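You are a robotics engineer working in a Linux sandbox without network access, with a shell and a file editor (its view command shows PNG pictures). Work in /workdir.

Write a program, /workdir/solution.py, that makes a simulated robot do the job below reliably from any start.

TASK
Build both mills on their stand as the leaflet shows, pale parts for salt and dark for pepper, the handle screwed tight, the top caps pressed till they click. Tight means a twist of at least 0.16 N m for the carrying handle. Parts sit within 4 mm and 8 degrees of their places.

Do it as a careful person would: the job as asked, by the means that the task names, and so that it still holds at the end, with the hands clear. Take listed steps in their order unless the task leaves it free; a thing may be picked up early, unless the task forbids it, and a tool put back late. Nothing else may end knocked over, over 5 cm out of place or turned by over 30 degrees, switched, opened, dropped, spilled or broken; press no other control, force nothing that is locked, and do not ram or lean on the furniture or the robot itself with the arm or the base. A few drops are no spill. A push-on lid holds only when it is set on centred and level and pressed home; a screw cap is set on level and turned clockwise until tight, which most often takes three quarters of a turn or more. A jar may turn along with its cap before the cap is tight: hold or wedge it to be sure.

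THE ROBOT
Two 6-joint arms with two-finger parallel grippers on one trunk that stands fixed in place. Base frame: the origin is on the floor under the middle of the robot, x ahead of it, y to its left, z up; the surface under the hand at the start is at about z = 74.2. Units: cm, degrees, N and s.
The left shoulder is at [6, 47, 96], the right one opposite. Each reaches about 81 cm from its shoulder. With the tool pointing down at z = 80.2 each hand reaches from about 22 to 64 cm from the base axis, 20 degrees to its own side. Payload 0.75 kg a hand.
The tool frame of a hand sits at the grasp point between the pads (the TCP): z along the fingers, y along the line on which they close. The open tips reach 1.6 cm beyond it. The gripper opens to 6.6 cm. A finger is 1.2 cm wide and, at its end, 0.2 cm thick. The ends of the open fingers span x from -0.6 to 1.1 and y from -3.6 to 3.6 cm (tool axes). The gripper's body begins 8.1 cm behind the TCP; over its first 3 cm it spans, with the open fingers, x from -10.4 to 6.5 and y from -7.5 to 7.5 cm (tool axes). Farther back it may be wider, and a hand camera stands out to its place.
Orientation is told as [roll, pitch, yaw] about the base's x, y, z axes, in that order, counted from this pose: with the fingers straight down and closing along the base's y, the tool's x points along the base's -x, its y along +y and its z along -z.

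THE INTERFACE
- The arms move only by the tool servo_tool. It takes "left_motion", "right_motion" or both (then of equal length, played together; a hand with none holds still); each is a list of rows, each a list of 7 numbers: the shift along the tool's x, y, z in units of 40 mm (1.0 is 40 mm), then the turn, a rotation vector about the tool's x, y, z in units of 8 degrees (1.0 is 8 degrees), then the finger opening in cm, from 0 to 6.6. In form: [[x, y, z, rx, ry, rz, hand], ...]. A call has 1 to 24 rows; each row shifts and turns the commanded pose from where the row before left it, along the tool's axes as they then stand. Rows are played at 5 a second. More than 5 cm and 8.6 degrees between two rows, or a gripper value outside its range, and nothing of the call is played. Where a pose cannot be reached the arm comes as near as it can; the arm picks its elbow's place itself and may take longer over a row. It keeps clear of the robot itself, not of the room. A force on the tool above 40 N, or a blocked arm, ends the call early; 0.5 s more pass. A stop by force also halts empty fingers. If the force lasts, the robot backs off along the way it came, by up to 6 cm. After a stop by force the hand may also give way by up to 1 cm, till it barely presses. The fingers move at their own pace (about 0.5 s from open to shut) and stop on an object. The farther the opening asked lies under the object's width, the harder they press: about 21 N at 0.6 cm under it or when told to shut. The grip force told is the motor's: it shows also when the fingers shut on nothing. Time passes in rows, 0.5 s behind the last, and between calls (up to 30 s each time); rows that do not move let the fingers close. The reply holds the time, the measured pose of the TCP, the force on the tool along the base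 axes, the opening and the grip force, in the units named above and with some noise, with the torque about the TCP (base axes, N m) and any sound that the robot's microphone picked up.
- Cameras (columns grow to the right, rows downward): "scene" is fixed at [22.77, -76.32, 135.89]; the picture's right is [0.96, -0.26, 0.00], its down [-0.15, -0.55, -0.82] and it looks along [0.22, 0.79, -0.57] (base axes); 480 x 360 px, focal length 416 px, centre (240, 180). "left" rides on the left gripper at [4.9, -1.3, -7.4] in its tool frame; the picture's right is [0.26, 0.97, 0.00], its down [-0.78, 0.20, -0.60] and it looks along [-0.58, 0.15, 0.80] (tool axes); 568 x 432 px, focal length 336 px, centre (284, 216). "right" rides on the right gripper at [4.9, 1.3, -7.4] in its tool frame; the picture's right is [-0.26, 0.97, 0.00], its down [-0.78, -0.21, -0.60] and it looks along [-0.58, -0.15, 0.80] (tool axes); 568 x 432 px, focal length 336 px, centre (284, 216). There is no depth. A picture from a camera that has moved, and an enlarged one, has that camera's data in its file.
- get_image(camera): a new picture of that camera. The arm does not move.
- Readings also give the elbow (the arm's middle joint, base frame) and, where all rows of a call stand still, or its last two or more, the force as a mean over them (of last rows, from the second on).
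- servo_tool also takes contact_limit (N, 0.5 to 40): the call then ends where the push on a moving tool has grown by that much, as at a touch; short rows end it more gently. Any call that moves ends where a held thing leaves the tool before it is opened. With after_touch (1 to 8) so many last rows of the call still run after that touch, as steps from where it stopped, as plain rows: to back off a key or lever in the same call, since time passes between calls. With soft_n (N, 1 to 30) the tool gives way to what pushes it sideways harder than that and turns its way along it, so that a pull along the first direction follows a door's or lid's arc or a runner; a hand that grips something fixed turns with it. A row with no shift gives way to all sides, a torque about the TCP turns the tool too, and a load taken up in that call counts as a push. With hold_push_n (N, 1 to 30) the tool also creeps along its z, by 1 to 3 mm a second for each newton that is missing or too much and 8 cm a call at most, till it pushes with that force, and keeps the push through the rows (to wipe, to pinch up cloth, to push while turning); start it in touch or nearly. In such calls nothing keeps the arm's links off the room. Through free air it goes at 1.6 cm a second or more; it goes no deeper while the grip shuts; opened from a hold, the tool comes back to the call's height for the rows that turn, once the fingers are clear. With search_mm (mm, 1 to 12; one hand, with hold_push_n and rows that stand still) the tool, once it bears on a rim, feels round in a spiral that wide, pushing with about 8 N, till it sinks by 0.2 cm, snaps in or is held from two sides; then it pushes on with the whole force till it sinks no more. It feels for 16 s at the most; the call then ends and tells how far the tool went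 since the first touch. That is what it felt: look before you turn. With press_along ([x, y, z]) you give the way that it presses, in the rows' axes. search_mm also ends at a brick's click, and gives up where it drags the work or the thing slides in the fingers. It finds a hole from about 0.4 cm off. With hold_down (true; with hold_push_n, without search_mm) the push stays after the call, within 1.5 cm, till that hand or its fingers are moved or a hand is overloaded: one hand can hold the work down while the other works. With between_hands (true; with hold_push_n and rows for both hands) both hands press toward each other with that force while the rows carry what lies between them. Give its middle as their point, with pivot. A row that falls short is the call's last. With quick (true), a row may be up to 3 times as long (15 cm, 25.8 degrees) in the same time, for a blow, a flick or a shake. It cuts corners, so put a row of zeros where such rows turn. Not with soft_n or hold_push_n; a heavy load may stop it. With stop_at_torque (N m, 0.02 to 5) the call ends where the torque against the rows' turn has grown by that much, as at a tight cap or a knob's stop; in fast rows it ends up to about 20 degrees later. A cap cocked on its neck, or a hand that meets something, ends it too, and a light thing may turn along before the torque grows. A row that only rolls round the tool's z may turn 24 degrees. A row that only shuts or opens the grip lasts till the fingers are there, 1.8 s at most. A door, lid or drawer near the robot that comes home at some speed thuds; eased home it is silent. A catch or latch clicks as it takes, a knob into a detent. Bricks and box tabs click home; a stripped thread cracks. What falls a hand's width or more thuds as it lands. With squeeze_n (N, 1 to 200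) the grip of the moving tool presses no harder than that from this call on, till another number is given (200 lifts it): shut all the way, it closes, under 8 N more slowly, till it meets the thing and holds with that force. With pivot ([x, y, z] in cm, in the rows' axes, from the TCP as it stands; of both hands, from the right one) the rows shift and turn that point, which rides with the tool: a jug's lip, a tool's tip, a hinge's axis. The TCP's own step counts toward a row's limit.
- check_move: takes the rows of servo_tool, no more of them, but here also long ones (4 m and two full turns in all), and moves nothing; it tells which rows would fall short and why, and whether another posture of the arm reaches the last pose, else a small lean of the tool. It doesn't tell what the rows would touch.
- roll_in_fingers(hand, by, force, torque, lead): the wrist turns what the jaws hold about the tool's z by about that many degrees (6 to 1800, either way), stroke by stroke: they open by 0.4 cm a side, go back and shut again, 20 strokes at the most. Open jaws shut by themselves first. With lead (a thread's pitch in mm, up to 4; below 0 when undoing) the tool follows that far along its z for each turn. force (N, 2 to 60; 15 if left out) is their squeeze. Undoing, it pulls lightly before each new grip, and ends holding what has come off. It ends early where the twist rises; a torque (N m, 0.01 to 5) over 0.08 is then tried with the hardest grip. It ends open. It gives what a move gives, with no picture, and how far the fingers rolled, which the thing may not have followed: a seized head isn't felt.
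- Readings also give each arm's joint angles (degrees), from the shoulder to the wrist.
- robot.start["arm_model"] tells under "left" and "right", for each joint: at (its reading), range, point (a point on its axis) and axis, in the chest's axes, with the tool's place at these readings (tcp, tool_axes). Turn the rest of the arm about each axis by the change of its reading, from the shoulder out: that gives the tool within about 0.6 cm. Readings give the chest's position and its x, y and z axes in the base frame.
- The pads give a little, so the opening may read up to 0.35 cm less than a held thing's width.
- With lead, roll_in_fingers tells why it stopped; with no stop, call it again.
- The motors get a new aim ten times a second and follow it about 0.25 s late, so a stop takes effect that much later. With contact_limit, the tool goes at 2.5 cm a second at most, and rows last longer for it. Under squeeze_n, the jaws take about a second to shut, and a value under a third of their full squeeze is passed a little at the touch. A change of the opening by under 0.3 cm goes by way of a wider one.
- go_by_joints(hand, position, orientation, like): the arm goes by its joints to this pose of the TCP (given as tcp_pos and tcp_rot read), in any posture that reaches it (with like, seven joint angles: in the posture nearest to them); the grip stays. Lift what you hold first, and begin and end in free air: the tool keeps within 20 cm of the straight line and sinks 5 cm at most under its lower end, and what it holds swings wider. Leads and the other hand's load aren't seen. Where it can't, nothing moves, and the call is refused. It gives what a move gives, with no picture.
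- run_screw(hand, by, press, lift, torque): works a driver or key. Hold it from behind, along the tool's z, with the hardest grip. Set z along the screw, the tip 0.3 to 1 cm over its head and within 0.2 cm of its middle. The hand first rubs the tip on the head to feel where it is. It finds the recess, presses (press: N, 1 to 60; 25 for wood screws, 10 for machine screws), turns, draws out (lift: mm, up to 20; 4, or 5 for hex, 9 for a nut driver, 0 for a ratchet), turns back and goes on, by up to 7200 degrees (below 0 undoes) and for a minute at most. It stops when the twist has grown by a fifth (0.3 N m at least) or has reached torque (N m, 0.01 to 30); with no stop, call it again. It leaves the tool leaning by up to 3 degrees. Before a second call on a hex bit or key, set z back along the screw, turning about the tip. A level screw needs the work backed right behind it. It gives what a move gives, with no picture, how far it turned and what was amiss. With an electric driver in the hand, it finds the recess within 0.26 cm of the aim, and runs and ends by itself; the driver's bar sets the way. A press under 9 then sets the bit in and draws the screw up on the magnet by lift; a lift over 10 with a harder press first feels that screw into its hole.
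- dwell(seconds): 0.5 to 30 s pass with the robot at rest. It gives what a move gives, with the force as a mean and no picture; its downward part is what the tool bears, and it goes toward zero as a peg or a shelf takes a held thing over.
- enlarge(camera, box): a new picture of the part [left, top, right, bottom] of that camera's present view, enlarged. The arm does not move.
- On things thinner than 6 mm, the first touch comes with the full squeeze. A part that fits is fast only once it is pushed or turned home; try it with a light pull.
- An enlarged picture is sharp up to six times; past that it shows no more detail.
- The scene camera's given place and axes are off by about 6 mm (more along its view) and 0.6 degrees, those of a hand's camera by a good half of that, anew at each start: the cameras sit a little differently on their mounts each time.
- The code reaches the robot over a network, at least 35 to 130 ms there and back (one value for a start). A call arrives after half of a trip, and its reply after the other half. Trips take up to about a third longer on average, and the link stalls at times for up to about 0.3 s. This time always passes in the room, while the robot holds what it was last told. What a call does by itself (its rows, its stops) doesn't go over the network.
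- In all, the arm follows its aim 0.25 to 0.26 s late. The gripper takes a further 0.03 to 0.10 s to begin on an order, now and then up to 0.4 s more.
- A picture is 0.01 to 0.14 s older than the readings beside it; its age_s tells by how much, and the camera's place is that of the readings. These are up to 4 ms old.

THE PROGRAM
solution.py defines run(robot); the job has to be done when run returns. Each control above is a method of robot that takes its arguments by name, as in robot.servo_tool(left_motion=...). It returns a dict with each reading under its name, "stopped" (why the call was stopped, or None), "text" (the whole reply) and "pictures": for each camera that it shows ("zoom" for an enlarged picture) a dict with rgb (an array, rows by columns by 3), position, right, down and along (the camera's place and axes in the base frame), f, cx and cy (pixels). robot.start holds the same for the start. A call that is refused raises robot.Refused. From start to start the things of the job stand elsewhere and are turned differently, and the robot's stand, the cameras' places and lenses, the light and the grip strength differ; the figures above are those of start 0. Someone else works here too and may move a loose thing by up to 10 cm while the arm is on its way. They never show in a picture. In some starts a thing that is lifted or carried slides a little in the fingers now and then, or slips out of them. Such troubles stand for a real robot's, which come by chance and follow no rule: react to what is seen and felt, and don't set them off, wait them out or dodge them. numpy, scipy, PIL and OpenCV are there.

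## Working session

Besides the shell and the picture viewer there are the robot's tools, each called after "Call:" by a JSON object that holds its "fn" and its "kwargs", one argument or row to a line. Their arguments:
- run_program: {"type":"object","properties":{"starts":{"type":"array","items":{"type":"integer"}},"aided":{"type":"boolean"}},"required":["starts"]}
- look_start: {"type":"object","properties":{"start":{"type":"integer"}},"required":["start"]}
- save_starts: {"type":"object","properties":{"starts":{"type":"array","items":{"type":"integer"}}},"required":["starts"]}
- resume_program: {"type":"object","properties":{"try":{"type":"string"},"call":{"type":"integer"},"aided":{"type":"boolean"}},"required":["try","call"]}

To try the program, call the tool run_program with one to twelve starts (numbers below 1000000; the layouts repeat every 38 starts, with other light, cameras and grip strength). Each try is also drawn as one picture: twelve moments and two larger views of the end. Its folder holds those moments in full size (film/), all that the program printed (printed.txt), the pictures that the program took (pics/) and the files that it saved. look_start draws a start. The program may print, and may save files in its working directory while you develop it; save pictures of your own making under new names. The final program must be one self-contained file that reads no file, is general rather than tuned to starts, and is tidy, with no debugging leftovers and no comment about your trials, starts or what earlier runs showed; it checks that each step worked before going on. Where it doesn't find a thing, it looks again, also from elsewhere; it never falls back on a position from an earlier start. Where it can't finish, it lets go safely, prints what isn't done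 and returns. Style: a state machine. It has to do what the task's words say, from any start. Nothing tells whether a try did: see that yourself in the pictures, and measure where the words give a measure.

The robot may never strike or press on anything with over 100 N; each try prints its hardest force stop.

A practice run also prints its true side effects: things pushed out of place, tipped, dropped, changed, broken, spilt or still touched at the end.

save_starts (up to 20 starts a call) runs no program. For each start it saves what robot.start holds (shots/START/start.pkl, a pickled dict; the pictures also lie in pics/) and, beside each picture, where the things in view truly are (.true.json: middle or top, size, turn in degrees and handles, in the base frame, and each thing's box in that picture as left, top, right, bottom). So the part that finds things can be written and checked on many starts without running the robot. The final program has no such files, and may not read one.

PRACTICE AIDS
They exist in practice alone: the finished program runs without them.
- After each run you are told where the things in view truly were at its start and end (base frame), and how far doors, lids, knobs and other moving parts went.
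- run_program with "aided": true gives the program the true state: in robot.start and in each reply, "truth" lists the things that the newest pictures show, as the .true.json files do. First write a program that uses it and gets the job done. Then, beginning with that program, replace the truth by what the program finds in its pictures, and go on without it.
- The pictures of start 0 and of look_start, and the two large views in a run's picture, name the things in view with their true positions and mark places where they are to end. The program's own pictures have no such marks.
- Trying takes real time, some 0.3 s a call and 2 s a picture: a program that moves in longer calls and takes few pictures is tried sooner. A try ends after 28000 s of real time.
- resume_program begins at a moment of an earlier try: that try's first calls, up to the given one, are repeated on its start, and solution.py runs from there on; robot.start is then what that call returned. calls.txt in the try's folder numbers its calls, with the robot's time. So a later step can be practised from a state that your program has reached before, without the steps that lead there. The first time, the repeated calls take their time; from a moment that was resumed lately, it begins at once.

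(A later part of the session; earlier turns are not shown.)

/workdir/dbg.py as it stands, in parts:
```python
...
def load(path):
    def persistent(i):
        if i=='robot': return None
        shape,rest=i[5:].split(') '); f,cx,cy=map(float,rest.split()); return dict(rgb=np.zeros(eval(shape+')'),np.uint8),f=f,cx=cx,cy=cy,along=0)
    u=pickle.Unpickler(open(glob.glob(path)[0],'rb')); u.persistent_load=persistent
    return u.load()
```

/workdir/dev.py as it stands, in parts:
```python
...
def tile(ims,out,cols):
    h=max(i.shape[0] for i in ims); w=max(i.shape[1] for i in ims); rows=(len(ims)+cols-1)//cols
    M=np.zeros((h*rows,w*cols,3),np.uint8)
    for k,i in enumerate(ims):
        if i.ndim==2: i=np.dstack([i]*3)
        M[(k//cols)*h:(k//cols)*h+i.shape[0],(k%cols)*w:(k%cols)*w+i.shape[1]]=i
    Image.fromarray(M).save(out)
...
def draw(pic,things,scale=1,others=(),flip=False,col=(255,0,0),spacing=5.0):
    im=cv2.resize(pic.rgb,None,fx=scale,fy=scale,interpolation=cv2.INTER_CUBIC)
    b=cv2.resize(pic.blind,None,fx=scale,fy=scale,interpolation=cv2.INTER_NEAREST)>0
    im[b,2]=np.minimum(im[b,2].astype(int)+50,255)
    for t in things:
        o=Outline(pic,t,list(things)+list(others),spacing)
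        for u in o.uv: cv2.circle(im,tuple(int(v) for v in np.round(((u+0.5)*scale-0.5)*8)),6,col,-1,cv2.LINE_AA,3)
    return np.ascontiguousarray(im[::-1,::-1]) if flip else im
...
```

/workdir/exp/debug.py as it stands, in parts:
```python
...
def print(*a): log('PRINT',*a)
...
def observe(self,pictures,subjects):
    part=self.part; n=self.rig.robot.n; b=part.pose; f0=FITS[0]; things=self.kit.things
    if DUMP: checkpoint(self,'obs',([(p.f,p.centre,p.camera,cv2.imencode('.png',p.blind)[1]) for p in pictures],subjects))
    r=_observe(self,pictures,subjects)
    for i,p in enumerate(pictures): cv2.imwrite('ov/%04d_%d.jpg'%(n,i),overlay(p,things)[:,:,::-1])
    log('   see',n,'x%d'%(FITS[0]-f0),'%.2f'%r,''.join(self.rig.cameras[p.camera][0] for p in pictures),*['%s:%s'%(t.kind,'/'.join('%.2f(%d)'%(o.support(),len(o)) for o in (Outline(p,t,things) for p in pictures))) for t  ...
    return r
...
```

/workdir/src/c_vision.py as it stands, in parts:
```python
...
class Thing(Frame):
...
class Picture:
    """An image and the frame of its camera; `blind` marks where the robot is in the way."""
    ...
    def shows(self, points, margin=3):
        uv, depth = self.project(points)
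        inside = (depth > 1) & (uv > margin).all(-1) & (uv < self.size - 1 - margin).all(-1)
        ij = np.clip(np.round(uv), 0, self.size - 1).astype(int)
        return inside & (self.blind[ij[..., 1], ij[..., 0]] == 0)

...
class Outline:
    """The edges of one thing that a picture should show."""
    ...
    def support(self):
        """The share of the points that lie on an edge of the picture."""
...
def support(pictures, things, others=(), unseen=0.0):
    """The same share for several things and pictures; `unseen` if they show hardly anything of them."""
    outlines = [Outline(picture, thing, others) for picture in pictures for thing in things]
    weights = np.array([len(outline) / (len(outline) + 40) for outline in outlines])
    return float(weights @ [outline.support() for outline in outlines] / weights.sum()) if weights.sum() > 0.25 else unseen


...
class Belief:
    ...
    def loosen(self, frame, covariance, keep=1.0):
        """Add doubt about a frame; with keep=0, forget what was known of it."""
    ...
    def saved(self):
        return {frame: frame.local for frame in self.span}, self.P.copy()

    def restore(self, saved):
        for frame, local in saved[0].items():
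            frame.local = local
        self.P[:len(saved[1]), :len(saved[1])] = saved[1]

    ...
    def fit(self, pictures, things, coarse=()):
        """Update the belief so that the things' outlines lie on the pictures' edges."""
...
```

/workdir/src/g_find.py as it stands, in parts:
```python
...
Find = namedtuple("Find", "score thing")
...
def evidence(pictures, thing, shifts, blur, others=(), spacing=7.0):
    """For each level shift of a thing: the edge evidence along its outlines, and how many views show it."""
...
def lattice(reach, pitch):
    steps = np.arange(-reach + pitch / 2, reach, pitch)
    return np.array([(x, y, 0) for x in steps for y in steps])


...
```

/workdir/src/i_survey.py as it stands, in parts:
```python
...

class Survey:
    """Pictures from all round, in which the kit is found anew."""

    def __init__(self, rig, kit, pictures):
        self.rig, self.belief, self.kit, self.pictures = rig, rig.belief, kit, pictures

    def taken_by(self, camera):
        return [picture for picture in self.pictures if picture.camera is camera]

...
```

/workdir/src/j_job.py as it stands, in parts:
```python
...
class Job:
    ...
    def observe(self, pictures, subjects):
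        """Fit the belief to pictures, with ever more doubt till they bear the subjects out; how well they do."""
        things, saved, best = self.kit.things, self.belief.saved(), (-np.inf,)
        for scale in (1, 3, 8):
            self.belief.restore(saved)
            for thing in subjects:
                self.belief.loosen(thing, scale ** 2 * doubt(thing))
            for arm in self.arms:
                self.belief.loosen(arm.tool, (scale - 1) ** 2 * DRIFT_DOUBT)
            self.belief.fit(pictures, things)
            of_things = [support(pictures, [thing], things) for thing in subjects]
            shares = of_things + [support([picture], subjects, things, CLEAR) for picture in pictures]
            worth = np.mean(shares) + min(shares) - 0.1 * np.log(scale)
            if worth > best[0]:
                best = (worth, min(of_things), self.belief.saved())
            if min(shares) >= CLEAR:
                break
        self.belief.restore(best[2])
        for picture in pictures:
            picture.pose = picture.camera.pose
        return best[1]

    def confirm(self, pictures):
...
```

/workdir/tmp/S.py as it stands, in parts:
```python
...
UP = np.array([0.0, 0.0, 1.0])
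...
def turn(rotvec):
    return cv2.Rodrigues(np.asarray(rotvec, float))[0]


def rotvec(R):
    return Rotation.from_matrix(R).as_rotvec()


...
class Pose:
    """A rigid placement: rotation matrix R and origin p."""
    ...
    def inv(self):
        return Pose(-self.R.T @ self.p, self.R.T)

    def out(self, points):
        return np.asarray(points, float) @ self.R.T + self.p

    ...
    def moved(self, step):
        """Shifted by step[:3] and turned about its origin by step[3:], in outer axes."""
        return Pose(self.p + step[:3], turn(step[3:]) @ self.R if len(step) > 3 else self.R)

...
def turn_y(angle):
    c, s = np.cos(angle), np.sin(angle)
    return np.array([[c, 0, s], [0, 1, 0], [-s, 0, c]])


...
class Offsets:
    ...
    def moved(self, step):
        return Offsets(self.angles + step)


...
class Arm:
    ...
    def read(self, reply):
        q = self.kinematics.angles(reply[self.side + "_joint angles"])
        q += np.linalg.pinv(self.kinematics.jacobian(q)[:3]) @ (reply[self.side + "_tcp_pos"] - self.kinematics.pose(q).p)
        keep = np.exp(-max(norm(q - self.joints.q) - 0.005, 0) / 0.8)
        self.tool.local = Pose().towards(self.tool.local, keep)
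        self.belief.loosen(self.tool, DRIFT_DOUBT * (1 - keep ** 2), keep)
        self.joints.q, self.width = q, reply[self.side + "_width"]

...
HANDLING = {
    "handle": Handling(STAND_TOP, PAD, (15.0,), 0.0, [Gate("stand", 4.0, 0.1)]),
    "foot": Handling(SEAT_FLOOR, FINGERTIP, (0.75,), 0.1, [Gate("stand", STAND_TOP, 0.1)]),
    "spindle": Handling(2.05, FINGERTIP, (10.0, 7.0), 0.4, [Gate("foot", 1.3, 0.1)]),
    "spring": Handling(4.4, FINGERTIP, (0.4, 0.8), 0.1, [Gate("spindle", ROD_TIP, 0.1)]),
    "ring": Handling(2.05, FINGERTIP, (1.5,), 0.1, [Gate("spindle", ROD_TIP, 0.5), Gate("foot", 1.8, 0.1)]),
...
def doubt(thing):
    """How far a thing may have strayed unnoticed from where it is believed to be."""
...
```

```bash
cd /workdir && cat src/c_vision.py src/g_find.py; cat mont.py dbg.py
```

```text
# --------------------------------------------------------------------------------------
# Fitting shapes and cameras to the edges in pictures
# --------------------------------------------------------------------------------------

class Frame:
    """A pose that is known relative to a parent frame."""

    def __init__(self, local=Pose(), parent=None):
        self.local, self.parent = local, parent

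    @property
    def pose(self):
        return self.parent.pose @ self.local if self.parent else self.local

    def lineage(self):
        return [self] + (self.parent.lineage() if self.parent else [])

    def twists(self):
        """How each of the six numbers of `local` moves space: shift at the origin, and spin."""
        axes = (self.parent.pose.R if self.parent else np.eye(3)).T
        return np.block([[axes, 0 * axes], [np.cross(self.pose.p, axes), axes]]).T


class Thing(Frame):
    def __init__(self, kind, local, parent=None):
        super().__init__(local, parent)
        self.kind, self.shape, self.shade = kind, SHAPES[kind], 0.0

    @property
    def middle(self):
        return self.pose.out(UP * self.shape.height / 2)

    @property
    def top(self):
        return self.pose.out(UP * self.shape.height)

    @property
    def tilt(self):
        return np.degrees(np.arccos(np.clip(self.pose.axis[2], -1, 1)))

    def distance(self, points):
        return self.shape.distance(self.pose.into(points))

    def spheres(self, pose=None):
        spheres = self.shape.spheres()
        return np.c_[(pose or self.pose).out(spheres[:, :3]), spheres[:, 3]]


class Picture:
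    """An image and the frame of its camera; `blind` marks where the robot is in the way."""

    def __init__(self, data, camera, readings=None):
        self.readings = readings
        self.rgb, self.f = np.asarray(data["rgb"], np.uint8), float(data["f"])
        self.centre = np.array([data["cx"], data["cy"]]) - 0.5
        self.camera, self.pose = camera, camera.pose
        self.size = np.array(self.rgb.shape[1::-1])
        self.blind = np.zeros(self.rgb.shape[:2], np.uint8)
        self.tone = cv2.GaussianBlur(np.log(self.rgb.astype(np.float32) + 30), (0, 0), 0.8)
        self.ridges = {}

    def cover(self, corners, margin):
        """Mark the image of a convex body as blind."""
        q = self.pose.into(corners + margin * np.sign(corners - corners.mean(0)))
        near, far = q[q[:, 2] <= 0.5], q[q[:, 2] > 0.5]
        if len(far):
            share = (far[:, None, 2:] - 0.5) / (far[:, None, 2:] - near[:, 2:])
            q = np.vstack([far, (far[:, None] + share * (near - far[:, None])).reshape(-1, 3)])
            uv = np.clip(self.centre + self.f * q[:, :2] / q[:, 2:], -30000, 30000)
            cv2.fillConvexPoly(self.blind, cv2.convexHull(np.round(uv).astype(np.int32)), 1)

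    def project(self, points):
        q = self.pose.into(points)
        return self.centre + self.f * q[..., :2] / np.maximum(q[..., 2:], 0.1), q[..., 2]

    def ray(self, pixels):
        q = (np.asarray(pixels, float) - self.centre) / self.f
        return unit(np.concatenate([q, np.ones(q.shape[:-1] + (1,))], -1) @ self.pose.R.T)

    def shows(self, points, margin=3):
        uv, depth = self.project(points)
        inside = (depth > 1) & (uv > margin).all(-1) & (uv < self.size - 1 - margin).all(-1)
        ij = np.clip(np.round(uv), 0, self.size - 1).astype(int)
        return inside & (self.blind[ij[..., 1], ij[..., 0]] == 0)

    def sample(self, image, uv):
        uv = np.asarray(uv, np.float32)
        return cv2.remap(image, uv[..., 0], uv[..., 1], cv2.INTER_LINEAR, borderMode=cv2.BORDER_REPLICATE)

    def ridge_maps(self, blur):
        """For eight directions, how much more edge (per cent) there is at each pixel than round about."""
        if blur not in self.ridges:
            gx, gy = (cv2.Sobel(self.tone, cv2.CV_32F, *order, scale=1 / 8) for order in ((1, 0), (0, 1)))
            xx, xy, yy = (gx * gx).mean(2), (gx * gy).mean(2), (gy * gy).mean(2)
            strength, angle = np.sqrt(xx + yy), 0.5 * np.arctan2(2 * xy, xx - yy)
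            grid = np.dstack(np.meshgrid(np.arange(self.size[0]), np.arange(self.size[1])))
            across = np.dstack([np.cos(angle), np.sin(angle)])
            crest = np.maximum(self.sample(strength, grid + across), self.sample(strength, grid - across)) <= strength
            strength = crest * (self.blind == 0) * strength ** 2 / (strength ** 2 + EDGE ** 2)
            maps = []
            for k in range(8):
                lines = (strength * np.cos(angle - k * np.pi / 8) ** 16).astype(np.float32)
                near = np.minimum(cv2.GaussianBlur(lines, (0, 0), blur) * 2.5 * blur, 1)
                maps.append(near - cv2.blur(near, (int(6 * blur) * 2 + 1,) * 2))
            self.ridges[blur] = np.round(100 * np.array(maps)).astype(np.int8)
        return self.ridges[blur]


EDGE = 0.016


class Outline:
    """The edges of one thing that a picture should show."""

    def __init__(self, picture, thing, others=(), spacing=5.0, whole=False):
        self.picture, self.thing = picture, thing
        eye, pose = picture.pose.p, thing.pose
        step = max(spacing * norm(thing.middle - eye) / picture.f, 0.06)
        local, tangents = thing.shape.edges(pose.into(eye), step)
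        points = pose.out(local)
        seen = picture.shows(points) | whole
        for other in [thing] + [other for other in others if other is not thing]:
            if seen.any() and in_line(eye, thing, other):
                place = other.pose
                seen[seen] = ~other.shape.hides(place.into(points[seen]), place.into(eye))
        self.points, tangents = points[seen], unit(tangents[seen]) @ pose.R.T
        self.uv, self.depth = picture.project(self.points)
        self.slack = np.hypot(0.6, 0.015 * picture.f / self.depth)
        self.along = unit(picture.project(self.points + 0.01 * tangents)[0] - self.uv)
        self.across = self.along[:, ::-1] * [1, -1]

    def __len__(self):
        return len(self.points)

    def peaks(self, reach):
        """Offsets (pixels) and weights of the picture's edges across each point."""
        t = np.arange(-reach - 2, reach + 3)
        line = self.uv[:, None] + t[None, :, None] * self.across[:, None]
        tone = sum(self.picture.sample(self.picture.tone, line + k * self.along[:, None]) for k in (-1.5, 0, 1.5)) / 3
        slope = np.sqrt(((tone[:, 2:] - tone[:, :-2]) ** 2).mean(2)) / 2
        left, mid, right = slope[:, :-2], slope[:, 1:-1], slope[:, 2:]
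        weight = np.where((mid > left) & (mid >= right), mid ** 2 / (mid ** 2 + EDGE ** 2), 0)
        weight *= self.picture.sample(self.picture.blind, line[:, 2:-2]) == 0
        offset = t[2:-2] + np.clip(0.5 * (right - left) / np.maximum(2 * mid - left - right, 1e-9), -0.5, 0.5)
        return offset, weight * (0.5 + 0.5 * mid / (mid.max(1, keepdims=True) + 1e-9))

    def pull(self):
        """How far each point goes across its edge (pixels) per cm that it moves."""
        pose = self.picture.pose
        q = pose.into(self.points)
        slope = np.c_[self.across, -(self.across * q[:, :2]).sum(1) / q[:, 2]] * self.picture.f / q[:, 2:]
        return slope @ pose.R.T

    def support(self):
        """The share of the points that lie on an edge of the picture."""
        if not len(self):
            return 0.0
        offset, weight = self.peaks(4)
        hits = (weight * np.exp(-0.5 * (offset / (1.6 * self.slack[:, None])) ** 2)).max(1)
        return float(hits.mean()) / self.thing.shape.clarity


def support(pictures, things, others=(), unseen=0.0):
    """The same share for several things and pictures; `unseen` if they show hardly anything of them."""
    outlines = [Outline(picture, thing, others) for picture in pictures for thing in things]
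    weights = np.array([len(outline) / (len(outline) + 40) for outline in outlines])
    return float(weights @ [outline.support() for outline in outlines] / weights.sum()) if weights.sum() > 0.25 else unseen


def in_line(eye, thing, other):
    a, b = thing.middle - eye, other.middle - eye
    size_a, size_b = (np.hypot(t.shape.radius, t.shape.height / 2) for t in (thing, other))
    if norm(a) < size_a or norm(b) < size_b:
        return True
    return unit(a) @ unit(b) > np.cos(np.arcsin(size_a / norm(a)) + np.arcsin(size_b / norm(b)))


def direction_bins(across):
    return np.round(np.arctan2(across[:, 1], across[:, 0]) * 8 / np.pi).astype(int) % 8


def shift_scores(picture, uv, across, reach, blur, weights=None):
    """The edge evidence for the points when all are shifted alike, by up to `reach` pixels."""
    maps = picture.ridge_maps(blur)
    weights = np.ones(len(uv)) if weights is None else weights
    scores = np.zeros((2 * reach + 1, 2 * reach + 1), np.float32)
    width, height = picture.size
    for (u, v), k, w in zip(np.round(uv).astype(int).tolist(), direction_bins(across), weights):
        u0, u1, v0, v1 = max(u - reach, 0), min(u + reach + 1, width), max(v - reach, 0), min(v + reach + 1, height)
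        if u0 < u1 and v0 < v1:
            scores[v0 - v + reach:v1 - v + reach, u0 - u + reach:u1 - u + reach] += w * maps[k, v0:v1, u0:u1]
    return scores / max(100 * weights.sum(), 1e-9)


def deviations(xy, z, tilt, yaw):
    """A covariance from standard deviations in cm and degrees."""
    return np.diag(np.r_[xy, xy, z, np.radians([tilt, tilt, yaw])] ** 2)


class Belief:
    """One Gaussian over all uncertain frames: joint offsets, cameras and things."""

    def __init__(self):
        self.span, self.P = {}, np.zeros((0, 0))

    def loosen(self, frame, covariance, keep=1.0):
        """Add doubt about a frame; with keep=0, forget what was known of it."""
        if frame not in self.span:
            self.span[frame] = slice(len(self.P), len(self.P) + 6)
            self.P = np.pad(self.P, (0, 6))
        span = self.span[frame]
        self.P[span] *= keep
        self.P[:, span] *= keep
        self.P[span, span] += covariance

    def forget(self, frame):
        gone = self.span.pop(frame)
        self.P = np.delete(np.delete(self.P, gone, 0), gone, 1)
        self.span = {other: slice(6 * k, 6 * k + 6) for k, other in enumerate(self.span)}

    def saved(self):
        return {frame: frame.local for frame in self.span}, self.P.copy()

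    def restore(self, saved):
        for frame, local in saved[0].items():
            frame.local = local
        self.P[:len(saved[1]), :len(saved[1])] = saved[1]

    def links(self, frame, other):
        """The state's columns that move `frame` relative to `other`, and their twists."""
        mine, theirs = frame.lineage(), other.lineage() if other else []
        chain = [(f, 1) for f in mine if f not in theirs] + [(f, -1) for f in theirs if f not in mine]
        chain = [(f, sign) for f, sign in chain if f in self.span]
        columns = np.array([i for f, _ in chain for i in range(self.span[f].start, self.span[f].stop)], int)
        return columns, np.hstack([np.zeros((6, 0))] + [sign * f.twists() for f, sign in chain])

    def spread(self, frame, other, point):
        """The covariance of a point of `frame`, as seen from `other`."""
        columns, twists = self.links(frame, other)
        moves = twists[:3] + np.cross(twists[3:].T, point).T
        return moves @ self.P[np.ix_(columns, columns)] @ moves.T

    def blur(self, outline, frame, other):
        """By how many pixels an outline may be off through the doubt between two frames."""
        spread = self.spread(frame, other, outline.points.mean(0))
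        axes = outline.picture.pose.R[:, :2]
        return np.sqrt(np.linalg.eigvalsh(axes.T @ spread @ axes)[-1] + 1e-9) * outline.picture.f / outline.depth.mean()

    def fit(self, pictures, things, coarse=()):
        """Update the belief so that the things' outlines lie on the pictures' edges."""
        start, gone = self.saved()[0], np.zeros(len(self.P))
        for stage in (self.seek_together, self.seek_singly, *coarse, 3.0, 1.7, 1.0):
            views = []
            for picture in pictures:
                picture.pose = picture.camera.pose
                outlines = (Outline(picture, thing, things) for thing in things)
                views.append([outline for outline in outlines if len(outline) > 5])
            outlines = sum(views, [])
            if not outlines:
                return
            if callable(stage):
                shifts = [shift for view in views if view for shift in stage(view)]
                if not any(shift.any() for shift in shifts):
                    continue
                edges, widths = [(shift[:, None], np.ones((len(shift), 1))) for shift in shifts], [100.0]
            else:
                edges = [o.peaks(int(min(3 * stage * o.slack.max() + 2, 60))) for o in outlines]
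                widths = stage * np.geomspace(1.2, 0.7, 5)
            gone, normal = self.solve(outlines, edges, widths, gone)
            for frame, span in self.span.items():
                frame.local = start[frame].moved(gone[span])
        self.P -= self.P @ np.linalg.solve(np.eye(len(gone)) + normal @ self.P, normal @ self.P)
        self.P = (self.P + self.P.T) / 2
        for picture in pictures:
            picture.pose = picture.camera.pose

    def solve(self, outlines, edges, widths, gone):
        """The most likely state, each outline point being drawn softly to the edges near it."""
        rows = []
        for outline in outlines:
            columns, twists = self.links(outline.thing, outline.picture.camera)
            pull = outline.pull()
            rows.append((columns, np.c_[pull, np.cross(outline.points, pull)] @ twists))
        total = gone
        for width in widths:
            normal, right = np.zeros_like(self.P), np.zeros(len(gone))
            for outline, (offset, weight), (columns, jacobian) in zip(outlines, edges, rows):
                miss = offset - (jacobian @ (total - gone)[columns])[:, None]
                near = weight * np.exp(-0.5 * (miss / (width * 1.5 * outline.slack[:, None])) ** 2)
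                found = near.sum(1)
                aim = (near * offset).sum(1) / (found + 1e-12) + jacobian @ gone[columns]
                w = found / (found + 0.25) / (outline.slack ** 2 * np.clip(width, 1, 3) * (1 + len(found) / 25))
                normal[np.ix_(columns, columns)] += jacobian.T @ (jacobian * w[:, None])
                right[columns] += jacobian.T @ (w * aim)
            total = self.P @ np.linalg.solve(np.eye(len(gone)) + normal @ self.P, right)
        return total, normal

    def seek_together(self, outlines):
        """Offsets across the outlines from shifting and rolling those of the standing things alike."""
        picture = outlines[0].picture
        loose = [o for o in outlines if o.thing.parent not in picture.camera.lineage()] or outlines
        blur = np.median([self.blur(o, o.thing, picture.camera) for o in loose])
        if blur < 2.5:
            return [np.zeros(len(o)) for o in outlines]
        uv, across = np.vstack([o.uv for o in loose]), np.vstack([o.across for o in loose])
        weights = np.concatenate([np.full(len(o), (len(o) + 25) ** -0.5) for o in loose])
        middle, every = uv.mean(0), len(uv) // 500 + 1
        step = 2.5 / norm(uv - middle, axis=1).mean()
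        count = int(min(1.5 * blur / picture.f, 0.12) / step)
        tries = []
        for roll in np.arange(-count, count + 1) * step:
            spin = turn(UP * roll)[:2, :2]
            rolled = middle + (uv - middle) @ spin
            tries.append((*best_shift(picture, rolled[::every], across[::every], blur, weights[::every]), spin))
        _, shift, spin = max(tries, key=lambda t: t[0])
        return [((middle + (o.uv - middle) @ spin + shift - o.uv) * o.across).sum(1) * (o in loose) for o in outlines]

    def seek_singly(self, outlines):
        """Offsets across the outlines from shifting each doubtful thing by itself."""
        offsets = []
        for o in outlines:
            blur = min(self.blur(o, o.thing, other) for other in (o.thing.parent, o.picture.camera))
            offsets.append(o.across @ (best_shift(o.picture, o.uv, o.across, blur)[1] if blur > 2.5 else np.zeros(2)))
        return offsets


def best_shift(picture, uv, across, blur, weights=None):
    """The score and the size of the shift that puts points on edges, if `blur` pixels are to be expected."""
    reach = int(min(3 * blur + 2, 110))
    steps = np.arange(-reach, reach + 1)
    scores = shift_scores(picture, uv, across, reach, 2.0, weights) - 0.008 * (steps[:, None] ** 2 + steps ** 2) / blur ** 2
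    v, u = np.unravel_index(scores.argmax(), scores.shape)
    return scores[v, u], steps[[u, v]].astype(float)


# --------------------------------------------------------------------------------------
# Finding things on the table
# --------------------------------------------------------------------------------------

Find = namedtuple("Find", "score thing")
WORK_AREA = np.array([[20.0, -44.0], [74.0, 44.0]])
STAND_AREA = np.array([[36.0, -18.0], [60.0, 18.0]])
RACKED = ("spindle", "handle")


def evidence(pictures, thing, shifts, blur, others=(), spacing=7.0):
    """For each level shift of a thing: the edge evidence along its outlines, and how many views show it."""
    total, views = np.zeros(len(shifts)), np.zeros(len(shifts))
    for picture in pictures:
        if not picture.shows(thing.middle + shifts[::7]).any():
            continue
        outline = Outline(picture, thing, others, spacing, whole=True)
        if len(outline) < 4:
            continue
        every = len(outline) // 90 + 1
        q = picture.pose.into(outline.points[::every]).astype(np.float32)[:, None] + (shifts @ picture.pose.R).astype(np.float32)
        u, v = (np.round(q[..., k] / np.maximum(q[..., 2], 1) * picture.f + picture.centre[k]).astype(np.int32) for k in (0, 1))
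        seen = (u >= 0) & (u < picture.size[0]) & (v >= 0) & (v < picture.size[1])
        u, v = u * seen, v * seen
        seen &= picture.blind[v, u] == 0
        weight = len(outline) / (len(outline) + 12)
        total += weight * (picture.ridge_maps(blur)[direction_bins(outline.across[::every])[:, None], v, u] * seen).mean(0, np.float32)
        views += weight * seen.mean(0)
    return total / 100 / (views + 1)


def lattice(reach, pitch):
    steps = np.arange(-reach + pitch / 2, reach, pitch)
    return np.array([(x, y, 0) for x in steps for y in steps])


def pinpoint(pictures, kind, pose, others):
    """The best place for a thing close to a given pose."""
    shifts = lattice(0.35, 0.07)
    scores = evidence(pictures, Thing(kind, pose), shifts, 1.0, others, 4.0)
    return Find(scores.max(), Thing(kind, pose.moved(shifts[scores.argmax()])))


def search(pictures, kind, resting, area, others=(), count=6):
    """The likeliest places in an area for a thing that rests in one of the given ways, best first."""
    tiles = np.ceil((area[1] - area[0]) / 12).astype(int)
    centres = [np.r_[area.mean(0) + 12 * (np.array(ij) - (tiles - 1) / 2), 0] for ij in np.ndindex(*tiles)]
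    coarse, peaks = lattice(6, 0.3), []
    for pose, centre in product(resting, centres):
        scores = evidence(pictures, Thing(kind, pose.moved(centre)), coarse, 2.0)
        for _ in range(3):
            best = scores.argmax()
            peaks.append((scores[best], pose.moved(centre + coarse[best])))
            scores[norm(coarse - coarse[best], axis=1) < 1.5] = -1
    finds = []
    for _, pose in sorted(peaks, key=lambda peak: -peak[0]):
        if len(finds) < count and all(norm(pose.minus(find.thing.pose) * [1, 1, 1, 8, 8, 8]) > 1.0 for find in finds):
            finds.append(pinpoint(pictures, kind, pose, others))
    return sorted(finds, key=lambda find: -find.score)


def around(point, reach):
    return point[:2] + np.array([[-reach], [reach]])


def standing(heights=(0.0,), headings=(0,)):
    return [Pose(UP * (TABLE + height), turn_z(heading)) for height in heights for heading in headings]


def lying(kind):
    """The ways in which a part may lie on its side."""
    shape = SHAPES[kind]
    near, far = shape.width_at(0) / 2, shape.width_at(shape.height) / 2
    droop = np.arctan2(near - far, shape.height)
    return [Pose(UP * (TABLE + near), turn_z(heading) @ turn_y(np.pi / 2 + droop))
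            for heading in np.arange(0, 360, np.clip(60 / shape.height, 4, 15))]


def has_room(thing, things):
    """Whether a thing could be there without running into the others."""
    spheres = thing.spheres()
    solid = [other for other in things if not (other.kind == "rack" and thing.kind in RACKED)]
    return all((other.distance(spheres[:, :3]) > spheres[:, 3] - 0.7).all() for other in solid)


def shade(pictures, thing):
    """How pale a thing's near side looks."""
    radius, bottom, top = thing.shape.bulk[-1, :3]
    axis = thing.pose.out(np.linspace(bottom, top, 9)[3:-1, None] * UP)
    samples = []
    for picture in pictures:
        points = axis + 0.9 * radius * unit((picture.pose.p - axis) * [1, 1, 0])
        points = points[picture.shows(points)]
        if len(points):
            samples += list(picture.sample(picture.tone, picture.project(points)[0][None])[0].mean(1))
    return np.median(samples) if samples else 0.0
import sys
from PIL import Image, ImageDraw
def mont(files,out,cols=2,scale=1.0,label=True):
    ims=[Image.open(f).convert('RGB') for f in files]
    w=int(max(i.width for i in ims)*scale); h=int(max(i.height for i in ims)*scale)
    rows=(len(ims)+cols-1)//cols
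    M=Image.new('RGB',(w*cols,h*rows))
    for k,(i,f) in enumerate(zip(ims,files)):
        i=i.resize((int(i.width*scale),int(i.height*scale)),Image.LANCZOS)
        if label: ImageDraw.Draw(i).text((3,3),'/'.join(f.split('/')[-3:]),fill=(255,255,0))
        M.paste(i,((k%cols)*w,(k//cols)*h))
    M.save(out)
if __name__=='__main__':
    mont(sys.argv[4:],sys.argv[1],int(sys.argv[2]),float(sys.argv[3]))
import sys,pickle,builtins,os,glob
from dev import *
import S
builtins.NS=vars(S)
def load(path):
    def persistent(i):
        if i=='robot': return None
        shape,rest=i[5:].split(') '); f,cx,cy=map(float,rest.split()); return dict(rgb=np.zeros(eval(shape+')'),np.uint8),f=f,cx=cx,cy=cy,along=0)
    u=pickle.Unpickler(open(glob.glob(path)[0],'rb')); u.persistent_load=persistent
    return u.load()
```

```bash
cd /workdir && ls runs/026_start6/ov | grep -v _s | head -40; python3 - <<'E'
import cv2,numpy as np
ims=[cv2.resize(cv2.imread('runs/026_start6/ov/0072_%d.jpg'%i),(568,432)) for i in range(3)]
cv2.imwrite('m1.png',np.hstack(ims))
E
```

```text
0042_0.jpg
0044_0.jpg
0052_0.jpg
0052_1.jpg
0052_2.jpg
0058_0.jpg
0058_1.jpg
0060_0.jpg
0062_0.jpg
0072_0.jpg
0072_1.jpg
0072_2.jpg
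0076_0.jpg
0076_1.jpg
0076_2.jpg
0081_0.jpg
0081_1.jpg
0081_2.jpg
0087_0.jpg
0087_1.jpg
0087_2.jpg
0092_0.jpg
0092_1.jpg
0092_2.jpg
0103_0.jpg
0146_0.jpg
0148_0.jpg
0155_0.jpg
0160_0.jpg
0164_0.jpg
0166_0.jpg
0176_0.jpg
0176_1.jpg
0176_2.jpg
0184_0.jpg
0197_0.jpg
0211_0.jpg
0228_0.jpg
0242_0.jpg
0256_0.jpg
```

View /workdir/m1.png

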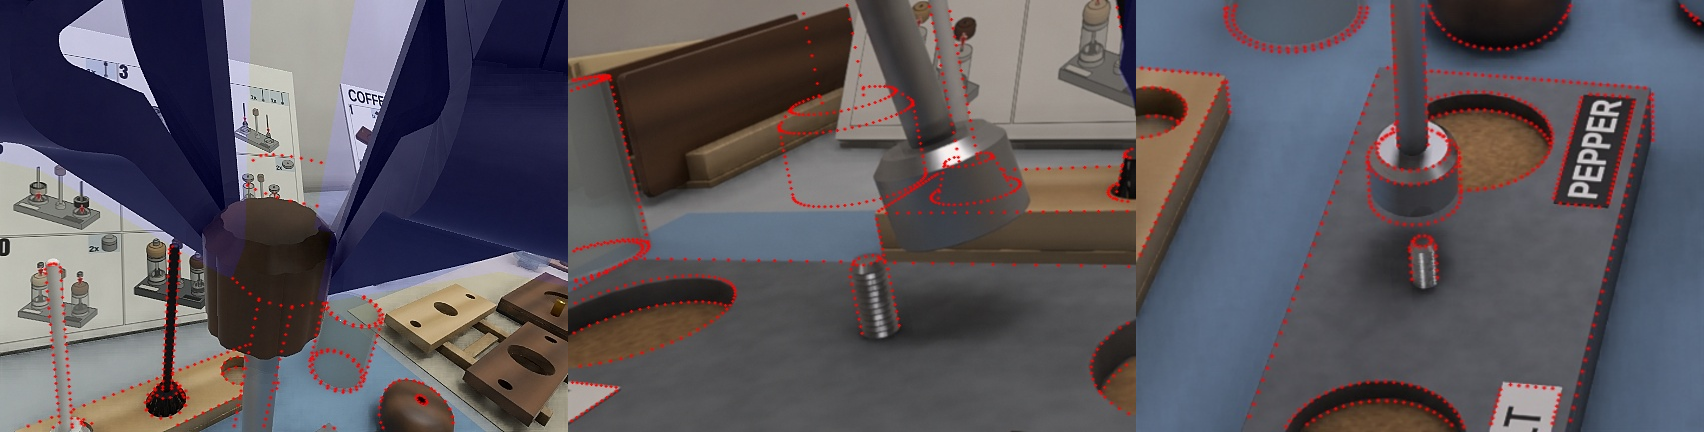

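```bash
cd /workdir && grep -l "_obs" t*.py; cat $(grep -l "_obs" t*.py | tail -1); cat dev.py build.py; ls runs/026_start6 ; ls runs/026_start6/pics | sed -n 25,45p; ls runs/026_start6/ck | grep obs | head -12; df -h /workdir | tail -1
```

```text
t38.py
from dbg import *
def obs_of(run,n):
    job,name,n,(meta,subjects)=load('runs/%s/ck/%04d_obs.pkl'%(run,n)); pics=[]
    files=sorted(glob.glob('runs/%s/pics/*.png'%run))
    return job,meta,subjects,files
if __name__=='__main__':
    job,meta,subjects,files=obs_of('026_start37',297); print(files[18:26],len(files))
import pickle, numpy as np, cv2, json
from scipy.spatial.transform import Rotation as Rot
from PIL import Image
def camR(p): return np.array([p['right'],p['down'],p['along']]).T
def proj(p,X,R=None,C=None):
    R=camR(p) if R is None else R; C=p['position'] if C is None else C
    Q=(np.asarray(X,float)-C)@R
    return np.stack([p['cx']+p['f']*Q[...,0]/Q[...,2],p['cy']+p['f']*Q[...,1]/Q[...,2]],-1),Q[...,2]
def circ(c,r,z,n=48):
    a=np.linspace(0,2*np.pi,n,endpoint=False); return np.stack([c[0]+r*np.cos(a),c[1]+r*np.sin(a),z+0*a],1)
def tile(ims,out,cols):
    h=max(i.shape[0] for i in ims); w=max(i.shape[1] for i in ims); rows=(len(ims)+cols-1)//cols
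    M=np.zeros((h*rows,w*cols,3),np.uint8)
    for k,i in enumerate(ims):
        if i.ndim==2: i=np.dstack([i]*3)
        M[(k//cols)*h:(k//cols)*h+i.shape[0],(k%cols)*w:(k%cols)*w+i.shape[1]]=i
    Image.fromarray(M).save(out)
def loadpic(path):
    p=json.load(open(path.replace('.png','.json')))
    p={k:(np.array(v) if isinstance(v,list) else v) for k,v in p.items()}
    p['rgb']=np.array(Image.open(path).convert('RGB')); return p
import build
open('/workdir/tmp/S.py','w').write(build.source())
import sys; sys.path.insert(0,'/workdir/tmp')
import S
from S import *
np.set_printoptions(precision=2,suppress=True,linewidth=160)
def truth_things(T):
    out=[]
    for t in T:
        k=t['name'].split()[-1]; c=t['centre']; h=SHAPES[k].height
        z=c[2]-h/2
        if abs(z-TABLE)<0.11 and t['foot_top_z'][0]>74.05: z=TABLE
        th=Thing(k,Pose([c[0],c[1],z],turn_z(t['yaw']))); th.name=t['name']; th.tilt=t['tilt']; out.append(th)
    return out
class FakeRobot:
    def __init__(s,start): s.start=start
def start_of(n): return pickle.load(open(f'/workdir/shots/{n}/start.pkl','rb'))
def prior(kind): return deviations(0.1,0.03,2 if kind=='head' else 0.15,0.4 if kind in('stand','rack') else 0.01)
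def cam_pose(p):
    u,_,v=np.linalg.svd(camR(p)); return Pose(p['position'],u@v)
def draw(pic,things,scale=1,others=(),flip=False,col=(255,0,0),spacing=5.0):
    im=cv2.resize(pic.rgb,None,fx=scale,fy=scale,interpolation=cv2.INTER_CUBIC)
    b=cv2.resize(pic.blind,None,fx=scale,fy=scale,interpolation=cv2.INTER_NEAREST)>0
    im[b,2]=np.minimum(im[b,2].astype(int)+50,255)
    for t in things:
        o=Outline(pic,t,list(things)+list(others),spacing)
        for u in o.uv: cv2.circle(im,tuple(int(v) for v in np.round(((u+0.5)*scale-0.5)*8)),6,col,-1,cv2.LINE_AA,3)
    return np.ascontiguousarray(im[::-1,::-1]) if flip else im
def finger_mask(rgb):
    m=(rgb.max(2)<48).astype(np.uint8); m=cv2.morphologyEx(m,cv2.MORPH_OPEN,np.ones((9,9),np.uint8))
    n,l=cv2.connectedComponents(m); keep=[k for k in set(l[-1])|set(l[:,0])|set(l[:,-1]) if k]
    return cv2.dilate(np.isin(l,keep).astype(np.uint8),np.ones((9,9),np.uint8))
R0=np.diag([-1.,1,-1])
def tcp_of(r,s): return Pose(r[s+'_tcp_pos'],Rot.from_euler('xyz',r[s+'_tcp_rot'],degrees=True).as_matrix()@R0)
import glob
def layout(n):
    T={}
    for f in glob.glob(f'/workdir/shots/{n%38}/pics/*.true.json'):
        j=json.load(open(f)); j=j if isinstance(j,list) else j.get('things',j)
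        for t in j: T[t['name'],tuple(t['centre'])]=t
    return [t for t in T.values()]
import glob,sys
def source(extra=(),upto='z'):
    return ''.join(open(f).read() for f in sorted(glob.glob('/workdir/src/*.py')) if f.split('/')[-1][0]<=upto)+''.join('\n\n'+open(f).read() for f in extra)
if __name__=='__main__':
    open('/workdir/solution.py','w').write(source(sys.argv[1:]))
calls.txt
ck
film
film.png
out.txt
ov
pics
printed.txt
solution.py
022_left.json
022_left.png
024_left.json
024_left.png
027_left.json
027_left.png
030_right.json
030_right.png
033_right.json
033_right.png
035_right.json
035_right.png
038_right.json
038_right.png
040_right.json
040_right.png
043_right.json
043_right.png
045_right.json
045_right.png
048_right.json
0042_obs.pkl
0044_obs.pkl
0052_obs.pkl
0058_obs.pkl
0060_obs.pkl
0062_obs.pkl
0072_obs.pkl
0076_obs.pkl
0081_obs.pkl
0087_obs.pkl
0092_obs.pkl
0103_obs.pkl
/dev/vda        252G  4.1G   78G   6% /
```

```bash
cd /workdir && ls runs/026_start6/pics/*.png | wc -l; ls runs/026_start6/pics/*.png | sed 's/.*\///' | sed -n 1,60p | tr '\n' ' '; sed -n 68,76p runs/026_start6/calls.txt | cut -c1-200
```

```text
321
000_left.png 000_right.png 000_scene.png 004_zoom.png 005_zoom.png 006_zoom.png 007_zoom.png 009_left.png 012_left.png 014_left.png 017_left.png 019_left.png 022_left.png 024_left.png 027_left.png 030_right.png 033_right.png 035_right.png 038_right.png 040_right.png 043_right.png 045_right.png 048_right.png 052_left.png 054_left.png 062_left.png 063_zoom.png 064_zoom.png 070_left.png 071_zoom.png 074_left.png 076_left.png 086_left.png 087_zoom.png 088_zoom.png 091_left.png 092_zoom.png 093_zoom.png 097_left.png 098_zoom.png 099_zoom.png 1001_left.png 1002_zoom.png 1003_zoom.png 1006_right.png 1008_right.png 1016_right.png 1017_zoom.png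 1018_zoom.png 1024_right.png 1025_zoom.png 1026_zoom.png 1031_right.png 1032_zoom.png 1033_zoom.png 1036_left.png 1038_left.png 1047_left.png 1048_zoom.png 1049_zoom.png 68 130.7 s servo_tool
69 134.6 s servo_tool
70 134.8 s get_image
71 135.1 s enlarge
72 135.2 s enlarge
73 138.1 s servo_tool
74 138.2 s get_image
75 138.4 s enlarge
76 138.5 s enlarge
```

```bash
cd /workdir && python3 - <<'E'
import re
p='src/g_find.py'; s=open(p).read()
s=s.replace('''    """For each level shift of a thing: the edge evidence along its outlines, and how many views show it."""
    total, views = np.zeros(len(shifts)), np.zeros(len(shifts))
    for picture in pictures:
        if not picture.shows(thing.middle + shifts[::7]).any():
            continue
''','''    """For each shift of a thing, the edge evidence along its outlines."""
    total, views = np.zeros(len(shifts)), np.zeros(len(shifts))
    for picture in pictures:
        if not picture.shows(np.array([thing.pose.p, thing.middle])[:, None] + shifts[::7]).any():
            continue
''')
s=s.replace('''def around(point, reach):''','''def slid_to(pictures, thing):
    """Where in the tool's frame a held thing shows best, if it may have slid and swung between the fingers."""
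    tool, middle, finds = thing.parent.pose, thing.middle, []
    shifts = lattice(3.5, 0.1)[:, [0, 2, 1]] @ tool.R.T
    for angle in np.arange(-24, 25, np.clip(16 // thing.shape.height, 1, 6)):
        pose = Pose(middle, turn(tool.R[:, 1] * np.radians(angle))) @ Pose(-middle) @ thing.pose
        scores = evidence(pictures, Thing(thing.kind, pose), shifts, 3.0, spacing=10.0)
        finds.append(Find(scores.max(), Thing(thing.kind, pose.moved(shifts[scores.argmax()]))))
    return tool.inv() @ max(finds, key=lambda find: find.score).thing.pose


def around(point, reach):''')
open(p,'w').write(s)

p='src/j_job.py'; s=open(p).read()
s=s.replace('''        things, saved, best = self.kit.things, self.belief.saved(), (-np.inf,)
        for scale in (1, 3, 8):
            self.belief.restore(saved)
''','''        things, saved, best = self.kit.things, self.belief.saved(), (-np.inf,)
        held = self.arm.held
        for scale, slid in [(1, False), (3, False), (8, False)] + [(3, True)] * (held in subjects):
            if slid:
                self.adopt(best[2], pictures)
                saved[0][held] = slid_to(pictures, held)
            self.belief.restore(saved)
''')
s=s.replace('''        self.belief.restore(best[2])
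        for picture in pictures:
            picture.pose = picture.camera.pose
        return best[1]
''','''        self.adopt(best[2], pictures)
        return best[1]

    def adopt(self, saved, pictures):
        self.belief.restore(saved)
        for picture in pictures:
            picture.pose = picture.camera.pose
''')
open(p,'w').write(s)
E
cat > t42.py <<'E'
from dbg import *
import time,re
def obs_of(run,n):
    job,name,n,(meta,subjects)=load('runs/%s/ck/%04d_obs.pkl'%(run,n))
    files=sorted(glob.glob('runs/%s/pics/*.png'%run),key=lambda f:int(f.split('/')[-1].split('_')[0]))[3:]
    calls=[int(l.split()[0]) for l in open('runs/%s/calls.txt'%run) if l.split()[-1] in('get_image','enlarge')]
    k=calls.index(n); pics=[]
    for f,(foc,c,cam,blind) in zip(files[k-len(meta)+1:k+1],meta):
        p=Picture(dict(rgb=np.array(Image.open(f).convert('RGB')),f=foc,cx=c[0]+.5,cy=c[1]+.5),cam); p.blind=cv2.imdecode(blind,0); pics.append(p)
    return job,pics,subjects
if __name__=='__main__':
  ims=[]
  for n in (72,76,81,87,92):
    job,pics,subjects=obs_of('026_start6',n); t=time.time(); b=job.part.pose
    r=job.observe(pics,subjects)
    print(n,'%.2f'%r,'tilt %.1f'%job.part.tilt,job.part.middle,job.part.pose.p-b.p,'%.1fs'%(time.time()-t),[round(Outline(p,job.part,job.kit.things).support(),2) for p in pics])
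    if n in(72,87): ims+=[draw(p,job.kit.things,flip=p.camera.parent is not None) for p in pics]
  tile(ims,'m1.png',3)
E
python3 t42.py
```

```text
72 0.32 tilt 1.7 [45.47  1.59 88.04] [0.32 0.07 0.2 ] 4.5s [0.27, 0.22, 0.46]
76 0.28 tilt 1.8 [45.31  1.67 87.29] [-0.06  0.14 -0.33] 4.5s [0.22, 0.26, 0.35]
81 0.52 tilt 9.4 [45.77  1.29 87.44] [ 0.59 -1.99 -0.55] 4.4s [0.28, 0.56, 0.66]
87 0.31 tilt 2.3 [45.51  1.61 88.14] [ 0.13 -0.65  0.16] 4.5s [0.25, 0.21, 0.46]
92 0.61 tilt 10.6 [45.35  1.79 87.29] [ 0.47 -1.44 -0.75] 4.6s [0.6, 0.7, 0.72]
```

```bash
cd /workdir && cat > t43.py <<'E'
from t42 import *
job,pics,subjects=obs_of('026_start6',72); part=job.part; things=job.kit.things
print(part.local.p,np.degrees(rotvec(part.local.R)))
job.belief.fit(pics,[t for t in things if t is not part])
tool,middle=part.parent.pose,part.middle
shifts=lattice(3.5,0.1)[:,[0,2,1]]@tool.R.T
for blur in (3.0,6.0):
  best=[]
  for angle in np.arange(-16,17,1):
    pose=Pose(middle,turn(tool.R[:,1]*np.radians(angle)))@Pose(-middle)@part.pose
    sc=evidence(pics,Thing(part.kind,pose),shifts,blur,spacing=10.)
    k=sc.argmax(); best.append((sc[k],angle,shifts[k]@tool.R,pose.moved(shifts[k])))
  for b in sorted(best,key=lambda b:-b[0])[:6]: print(blur,'%.3f'%b[0],b[1],b[2],b[3].out(UP*8.25))
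part.local=tool.inv()@max(best,key=lambda b:b[0])[3]
tile([draw(p,things,flip=p.camera.parent is not None) for p in pics],'m1.png',3)
E
python3 t43.py
```

```text
[ 9.09  0.   11.69] [   0.09 -145.01    0.22]
3.0 0.117 -3 [-0.25 -0.    0.25] [45.6   1.45 87.8 ]
3.0 0.113 -6 [-0.05 -0.    0.05] [45.41  1.66 87.85]
3.0 0.113 -4 [-0.15 -0.    0.15] [45.5   1.56 87.82]
3.0 0.112 -5 [-0.05 -0.    0.15] [45.45  1.62 87.76]
3.0 0.109 -1 [-0.35 -0.    0.25] [45.65  1.39 87.85]
3.0 0.108 -2 [-0.25 -0.    0.15] [45.56  1.5  87.88]
6.0 0.123 -1 [-0.35 -0.    0.25] [45.65  1.39 87.85]
6.0 0.122 3 [-0.85 -0.    0.75] [46.11  0.87 87.73]
6.0 0.120 -3 [-0.25 -0.    0.25] [45.6   1.45 87.8 ]
6.0 0.120 -2 [-0.25 -0.    0.15] [45.56  1.5  87.88]
6.0 0.117 2 [-0.75 -0.    0.75] [46.05  0.93 87.67]
6.0 0.117 0 [-0.45 -0.    0.35] [45.74  1.29 87.83]
```

View /workdir/m1.png

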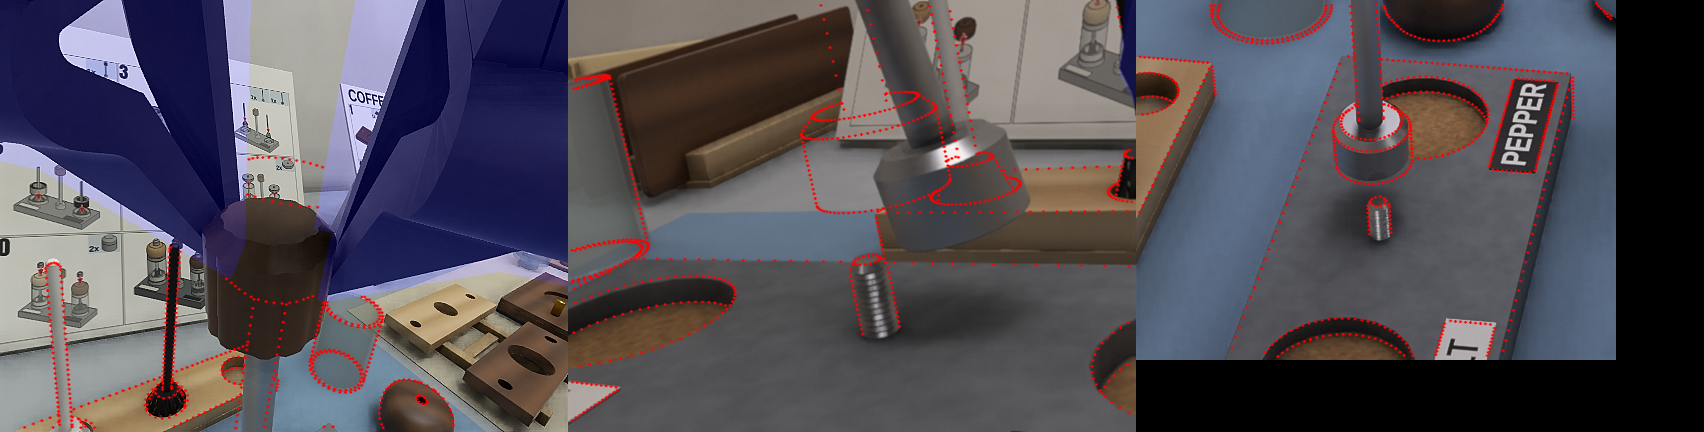

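```bash
cd /workdir && cat >> t43.py <<'E'
job,pics,subjects=obs_of('026_start6',72); part=job.part; things=job.kit.things
job.belief.fit(pics,[t for t in things if t is not part])
tool,middle,p0=part.parent.pose,part.middle,part.pose
for a in (-9,9):
    pose=Pose(middle,turn(tool.R[:,1]*np.radians(a)))@Pose(-middle)@p0
    pose=pose.moved(np.array([.27,-.53,-1.0]))
    print(a,pose.p,[ '%.2f'%evidence([p],Thing('handle',pose),lattice(0.5,0.05)[:,[0,2,1]]@tool.R.T,3.0,spacing=10.).max() for p in pics])
    s=job.belief.saved(); part.local=tool.inv()@pose; job.belief.loosen(part,9*doubt(part)); job.belief.fit(pics,things)
    print('   fit',part.pose.p,part.tilt,part.local.p,np.degrees(rotvec(part.local.R@(tool.inv()@p0).R.T)),[round(Outline(p,part,things).support(),2) for p in pics],[ '%.2f'%evidence([p],part,np.zeros((1,3)),3.0,spacing=10.).max() for p in pics],[len(Outline(p,part,things,10.,True)) for p in pics],[len(Outline(p,part,things,10.)) for p in pics])
    job.adopt(s,pics)
E
python3 t43.py | tail -4
```

```text
-9 [46.44  0.21 78.71] ['0.06', '0.10', '0.10']
   fit [46.21 -0.15 78.75] 9.317319847937089 [ 7.92 -0.56 13.49] [ 2.1  -9.03 -1.17] [0.55, 0.72, 0.77] ['0.00', '0.12', '0.16'] [147, 258, 179] [42, 114, 94]
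9 [44.73  2.15 78.72] ['0.03', '0.03', '0.02']
   fit [45.71  0.78 78.81] 6.610654872024618 [ 8.76 -0.29 12.9 ] [-1.43  6.17  1.3 ] [0.25, 0.26, 0.34] ['0.01', '0.03', '0.07'] [148, 262, 171] [48, 117, 85]
```

```bash
cd /workdir && python3 - <<'E'
import re
p='src/g_find.py'; s=open(p).read()
s=s.replace('''        if not picture.shows(np.array([thing.pose.p, thing.middle])[:, None] + shifts[::7]).any():''','''        if not picture.shows(thing.middle + shifts[::7]).any():''')
s=s.replace('For each shift of a thing, the edge','For each level shift of a thing, the edge')
a=s.index('def slid_to'); b=s.index('def around')
s=s[:a]+s[b:]
open(p,'w').write(s)

p='src/i_survey.py'; s=open(p).read()
s=s.replace('''class Survey:''','''def slid(thing, drop, degrees):
    """A held thing's place in the tool's frame, had it slid down and swung between the fingers."""
    contact = HANDLING[thing.kind].contact
    return Pose(contact - drop * thing.parent.pose.R[2], turn_y(np.radians(degrees))) @ Pose(-contact) @ thing.local


class Survey:''')
s=s.replace('''TILES =''','''SLIDES = list(product((0.6, 1.5), (0, -7, 7, -14, 14)))
TILES =''')
open(p,'w').write(s)

p='src/j_job.py'; s=open(p).read()
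s=s.replace('''        held = self.arm.held
        for scale, slid in [(1, False), (3, False), (8, False)] + [(3, True)] * (held in subjects):
            if slid:
                self.adopt(best[2], pictures)
                saved[0][held] = slid_to(pictures, held)
            self.belief.restore(saved)
''','''        held = self.arm.held
        for scale, slide in [(1, None), (3, None), (8, None)] + [(4, slide) for slide in SLIDES if held in subjects]:
            self.belief.restore(saved)
            if slide:
                held.local = slid(held, *slide)
''')
s=s.replace('''        self.adopt(best[2], pictures)
        return best[1]

    def adopt(self, saved, pictures):
        self.belief.restore(saved)
        for picture in pictures:
            picture.pose = picture.camera.pose
''','''        self.belief.restore(best[2])
        for picture in pictures:
            picture.pose = picture.camera.pose
        return best[1]
''')
open(p,'w').write(s)
E
grep -n "def turn_y" -A3 src/*.py; python3 t42.py
```

```text
src/d_kin.py:10:def turn_y(angle):
src/d_kin.py-11-    c, s = np.cos(angle), np.sin(angle)
src/d_kin.py-12-    return np.array([[c, 0, s], [0, 1, 0], [-s, 0, c]])
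src/d_kin.py-13-
72 0.64 tilt 9.5 [45.63  1.08 86.89] [ 0.89 -1.86 -0.83] 2.8s [0.56, 0.72, 0.77]
76 0.63 tilt 10.2 [45.37  1.19 86.51] [ 0.54 -1.98 -0.99] 6.3s [0.57, 0.71, 0.76]
81 0.68 tilt 11.7 [45.6   1.51 87.36] [ 0.63 -2.06 -0.56] 2.7s [0.59, 0.75, 0.76]
87 0.61 tilt 12.1 [45.55  1.34 87.17] [ 0.63 -2.24 -0.63] 6.5s [0.48, 0.59, 0.75]
92 0.63 tilt 9.9 [45.45  1.63 87.21] [ 0.49 -1.54 -0.85] 6.7s [0.46, 0.68, 0.7]
```

```bash
cd /workdir && for r in 0 3 6 9 12 28; do echo $r $(grep -c " see " runs/026_start$r/out.txt) $(grep " see " runs/026_start$r/out.txt | grep -c " x3 "); done; grep -h " see " runs/026_start{0,3,9,12,28}/out.txt | grep " x3 " | cut -c1-200 | shuf -n 30 --random-source=solution.py
```

```text
0 99 0
3 106 2
6 128 7
9 107 0
12 110 1
28 107 2
   see 311 x3 0.03 r foot:0.03(391) moved [-0.06 -0.12 -0.01] tilt 0.3 true [30.9, -10.3, 75.0] tilt 0 err [ 4.74 -4.35 -0.03]
   see 451 x3 0.49 r spring:0.49(77) moved [-0.05  0.04 -0.02] tilt 0.5 true [65.3, -10.5, 75.1] tilt 12 err [-0.23 -0.55  0.04]
   see 368 x3 0.52 lrs spindle:0.51(34)/0.57(153)/0.41(20) foot:0.00(0)/0.62(321)/0.72(156) moved [ 0.35  0.14 -0.2 ] tilt 1.8 true [50.4, 1.7, 85.2] tilt 1 err [ 0.47  0.57 -0.02]
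   see 449 x3 0.51 r spring:0.51(56) moved [-0.05 -0.03 -0.01] tilt 0.5 true [65.3, -10.5, 75.1] tilt 12 err [-0.18 -0.59  0.06]
   see 287 x3 0.01 r foot:0.01(329) moved [-0.01 -0.   -0.  ] tilt 0.2 true [33.1, -5.4, 75.0] tilt 0 err [ 4.53 -5.81  0.03]
```

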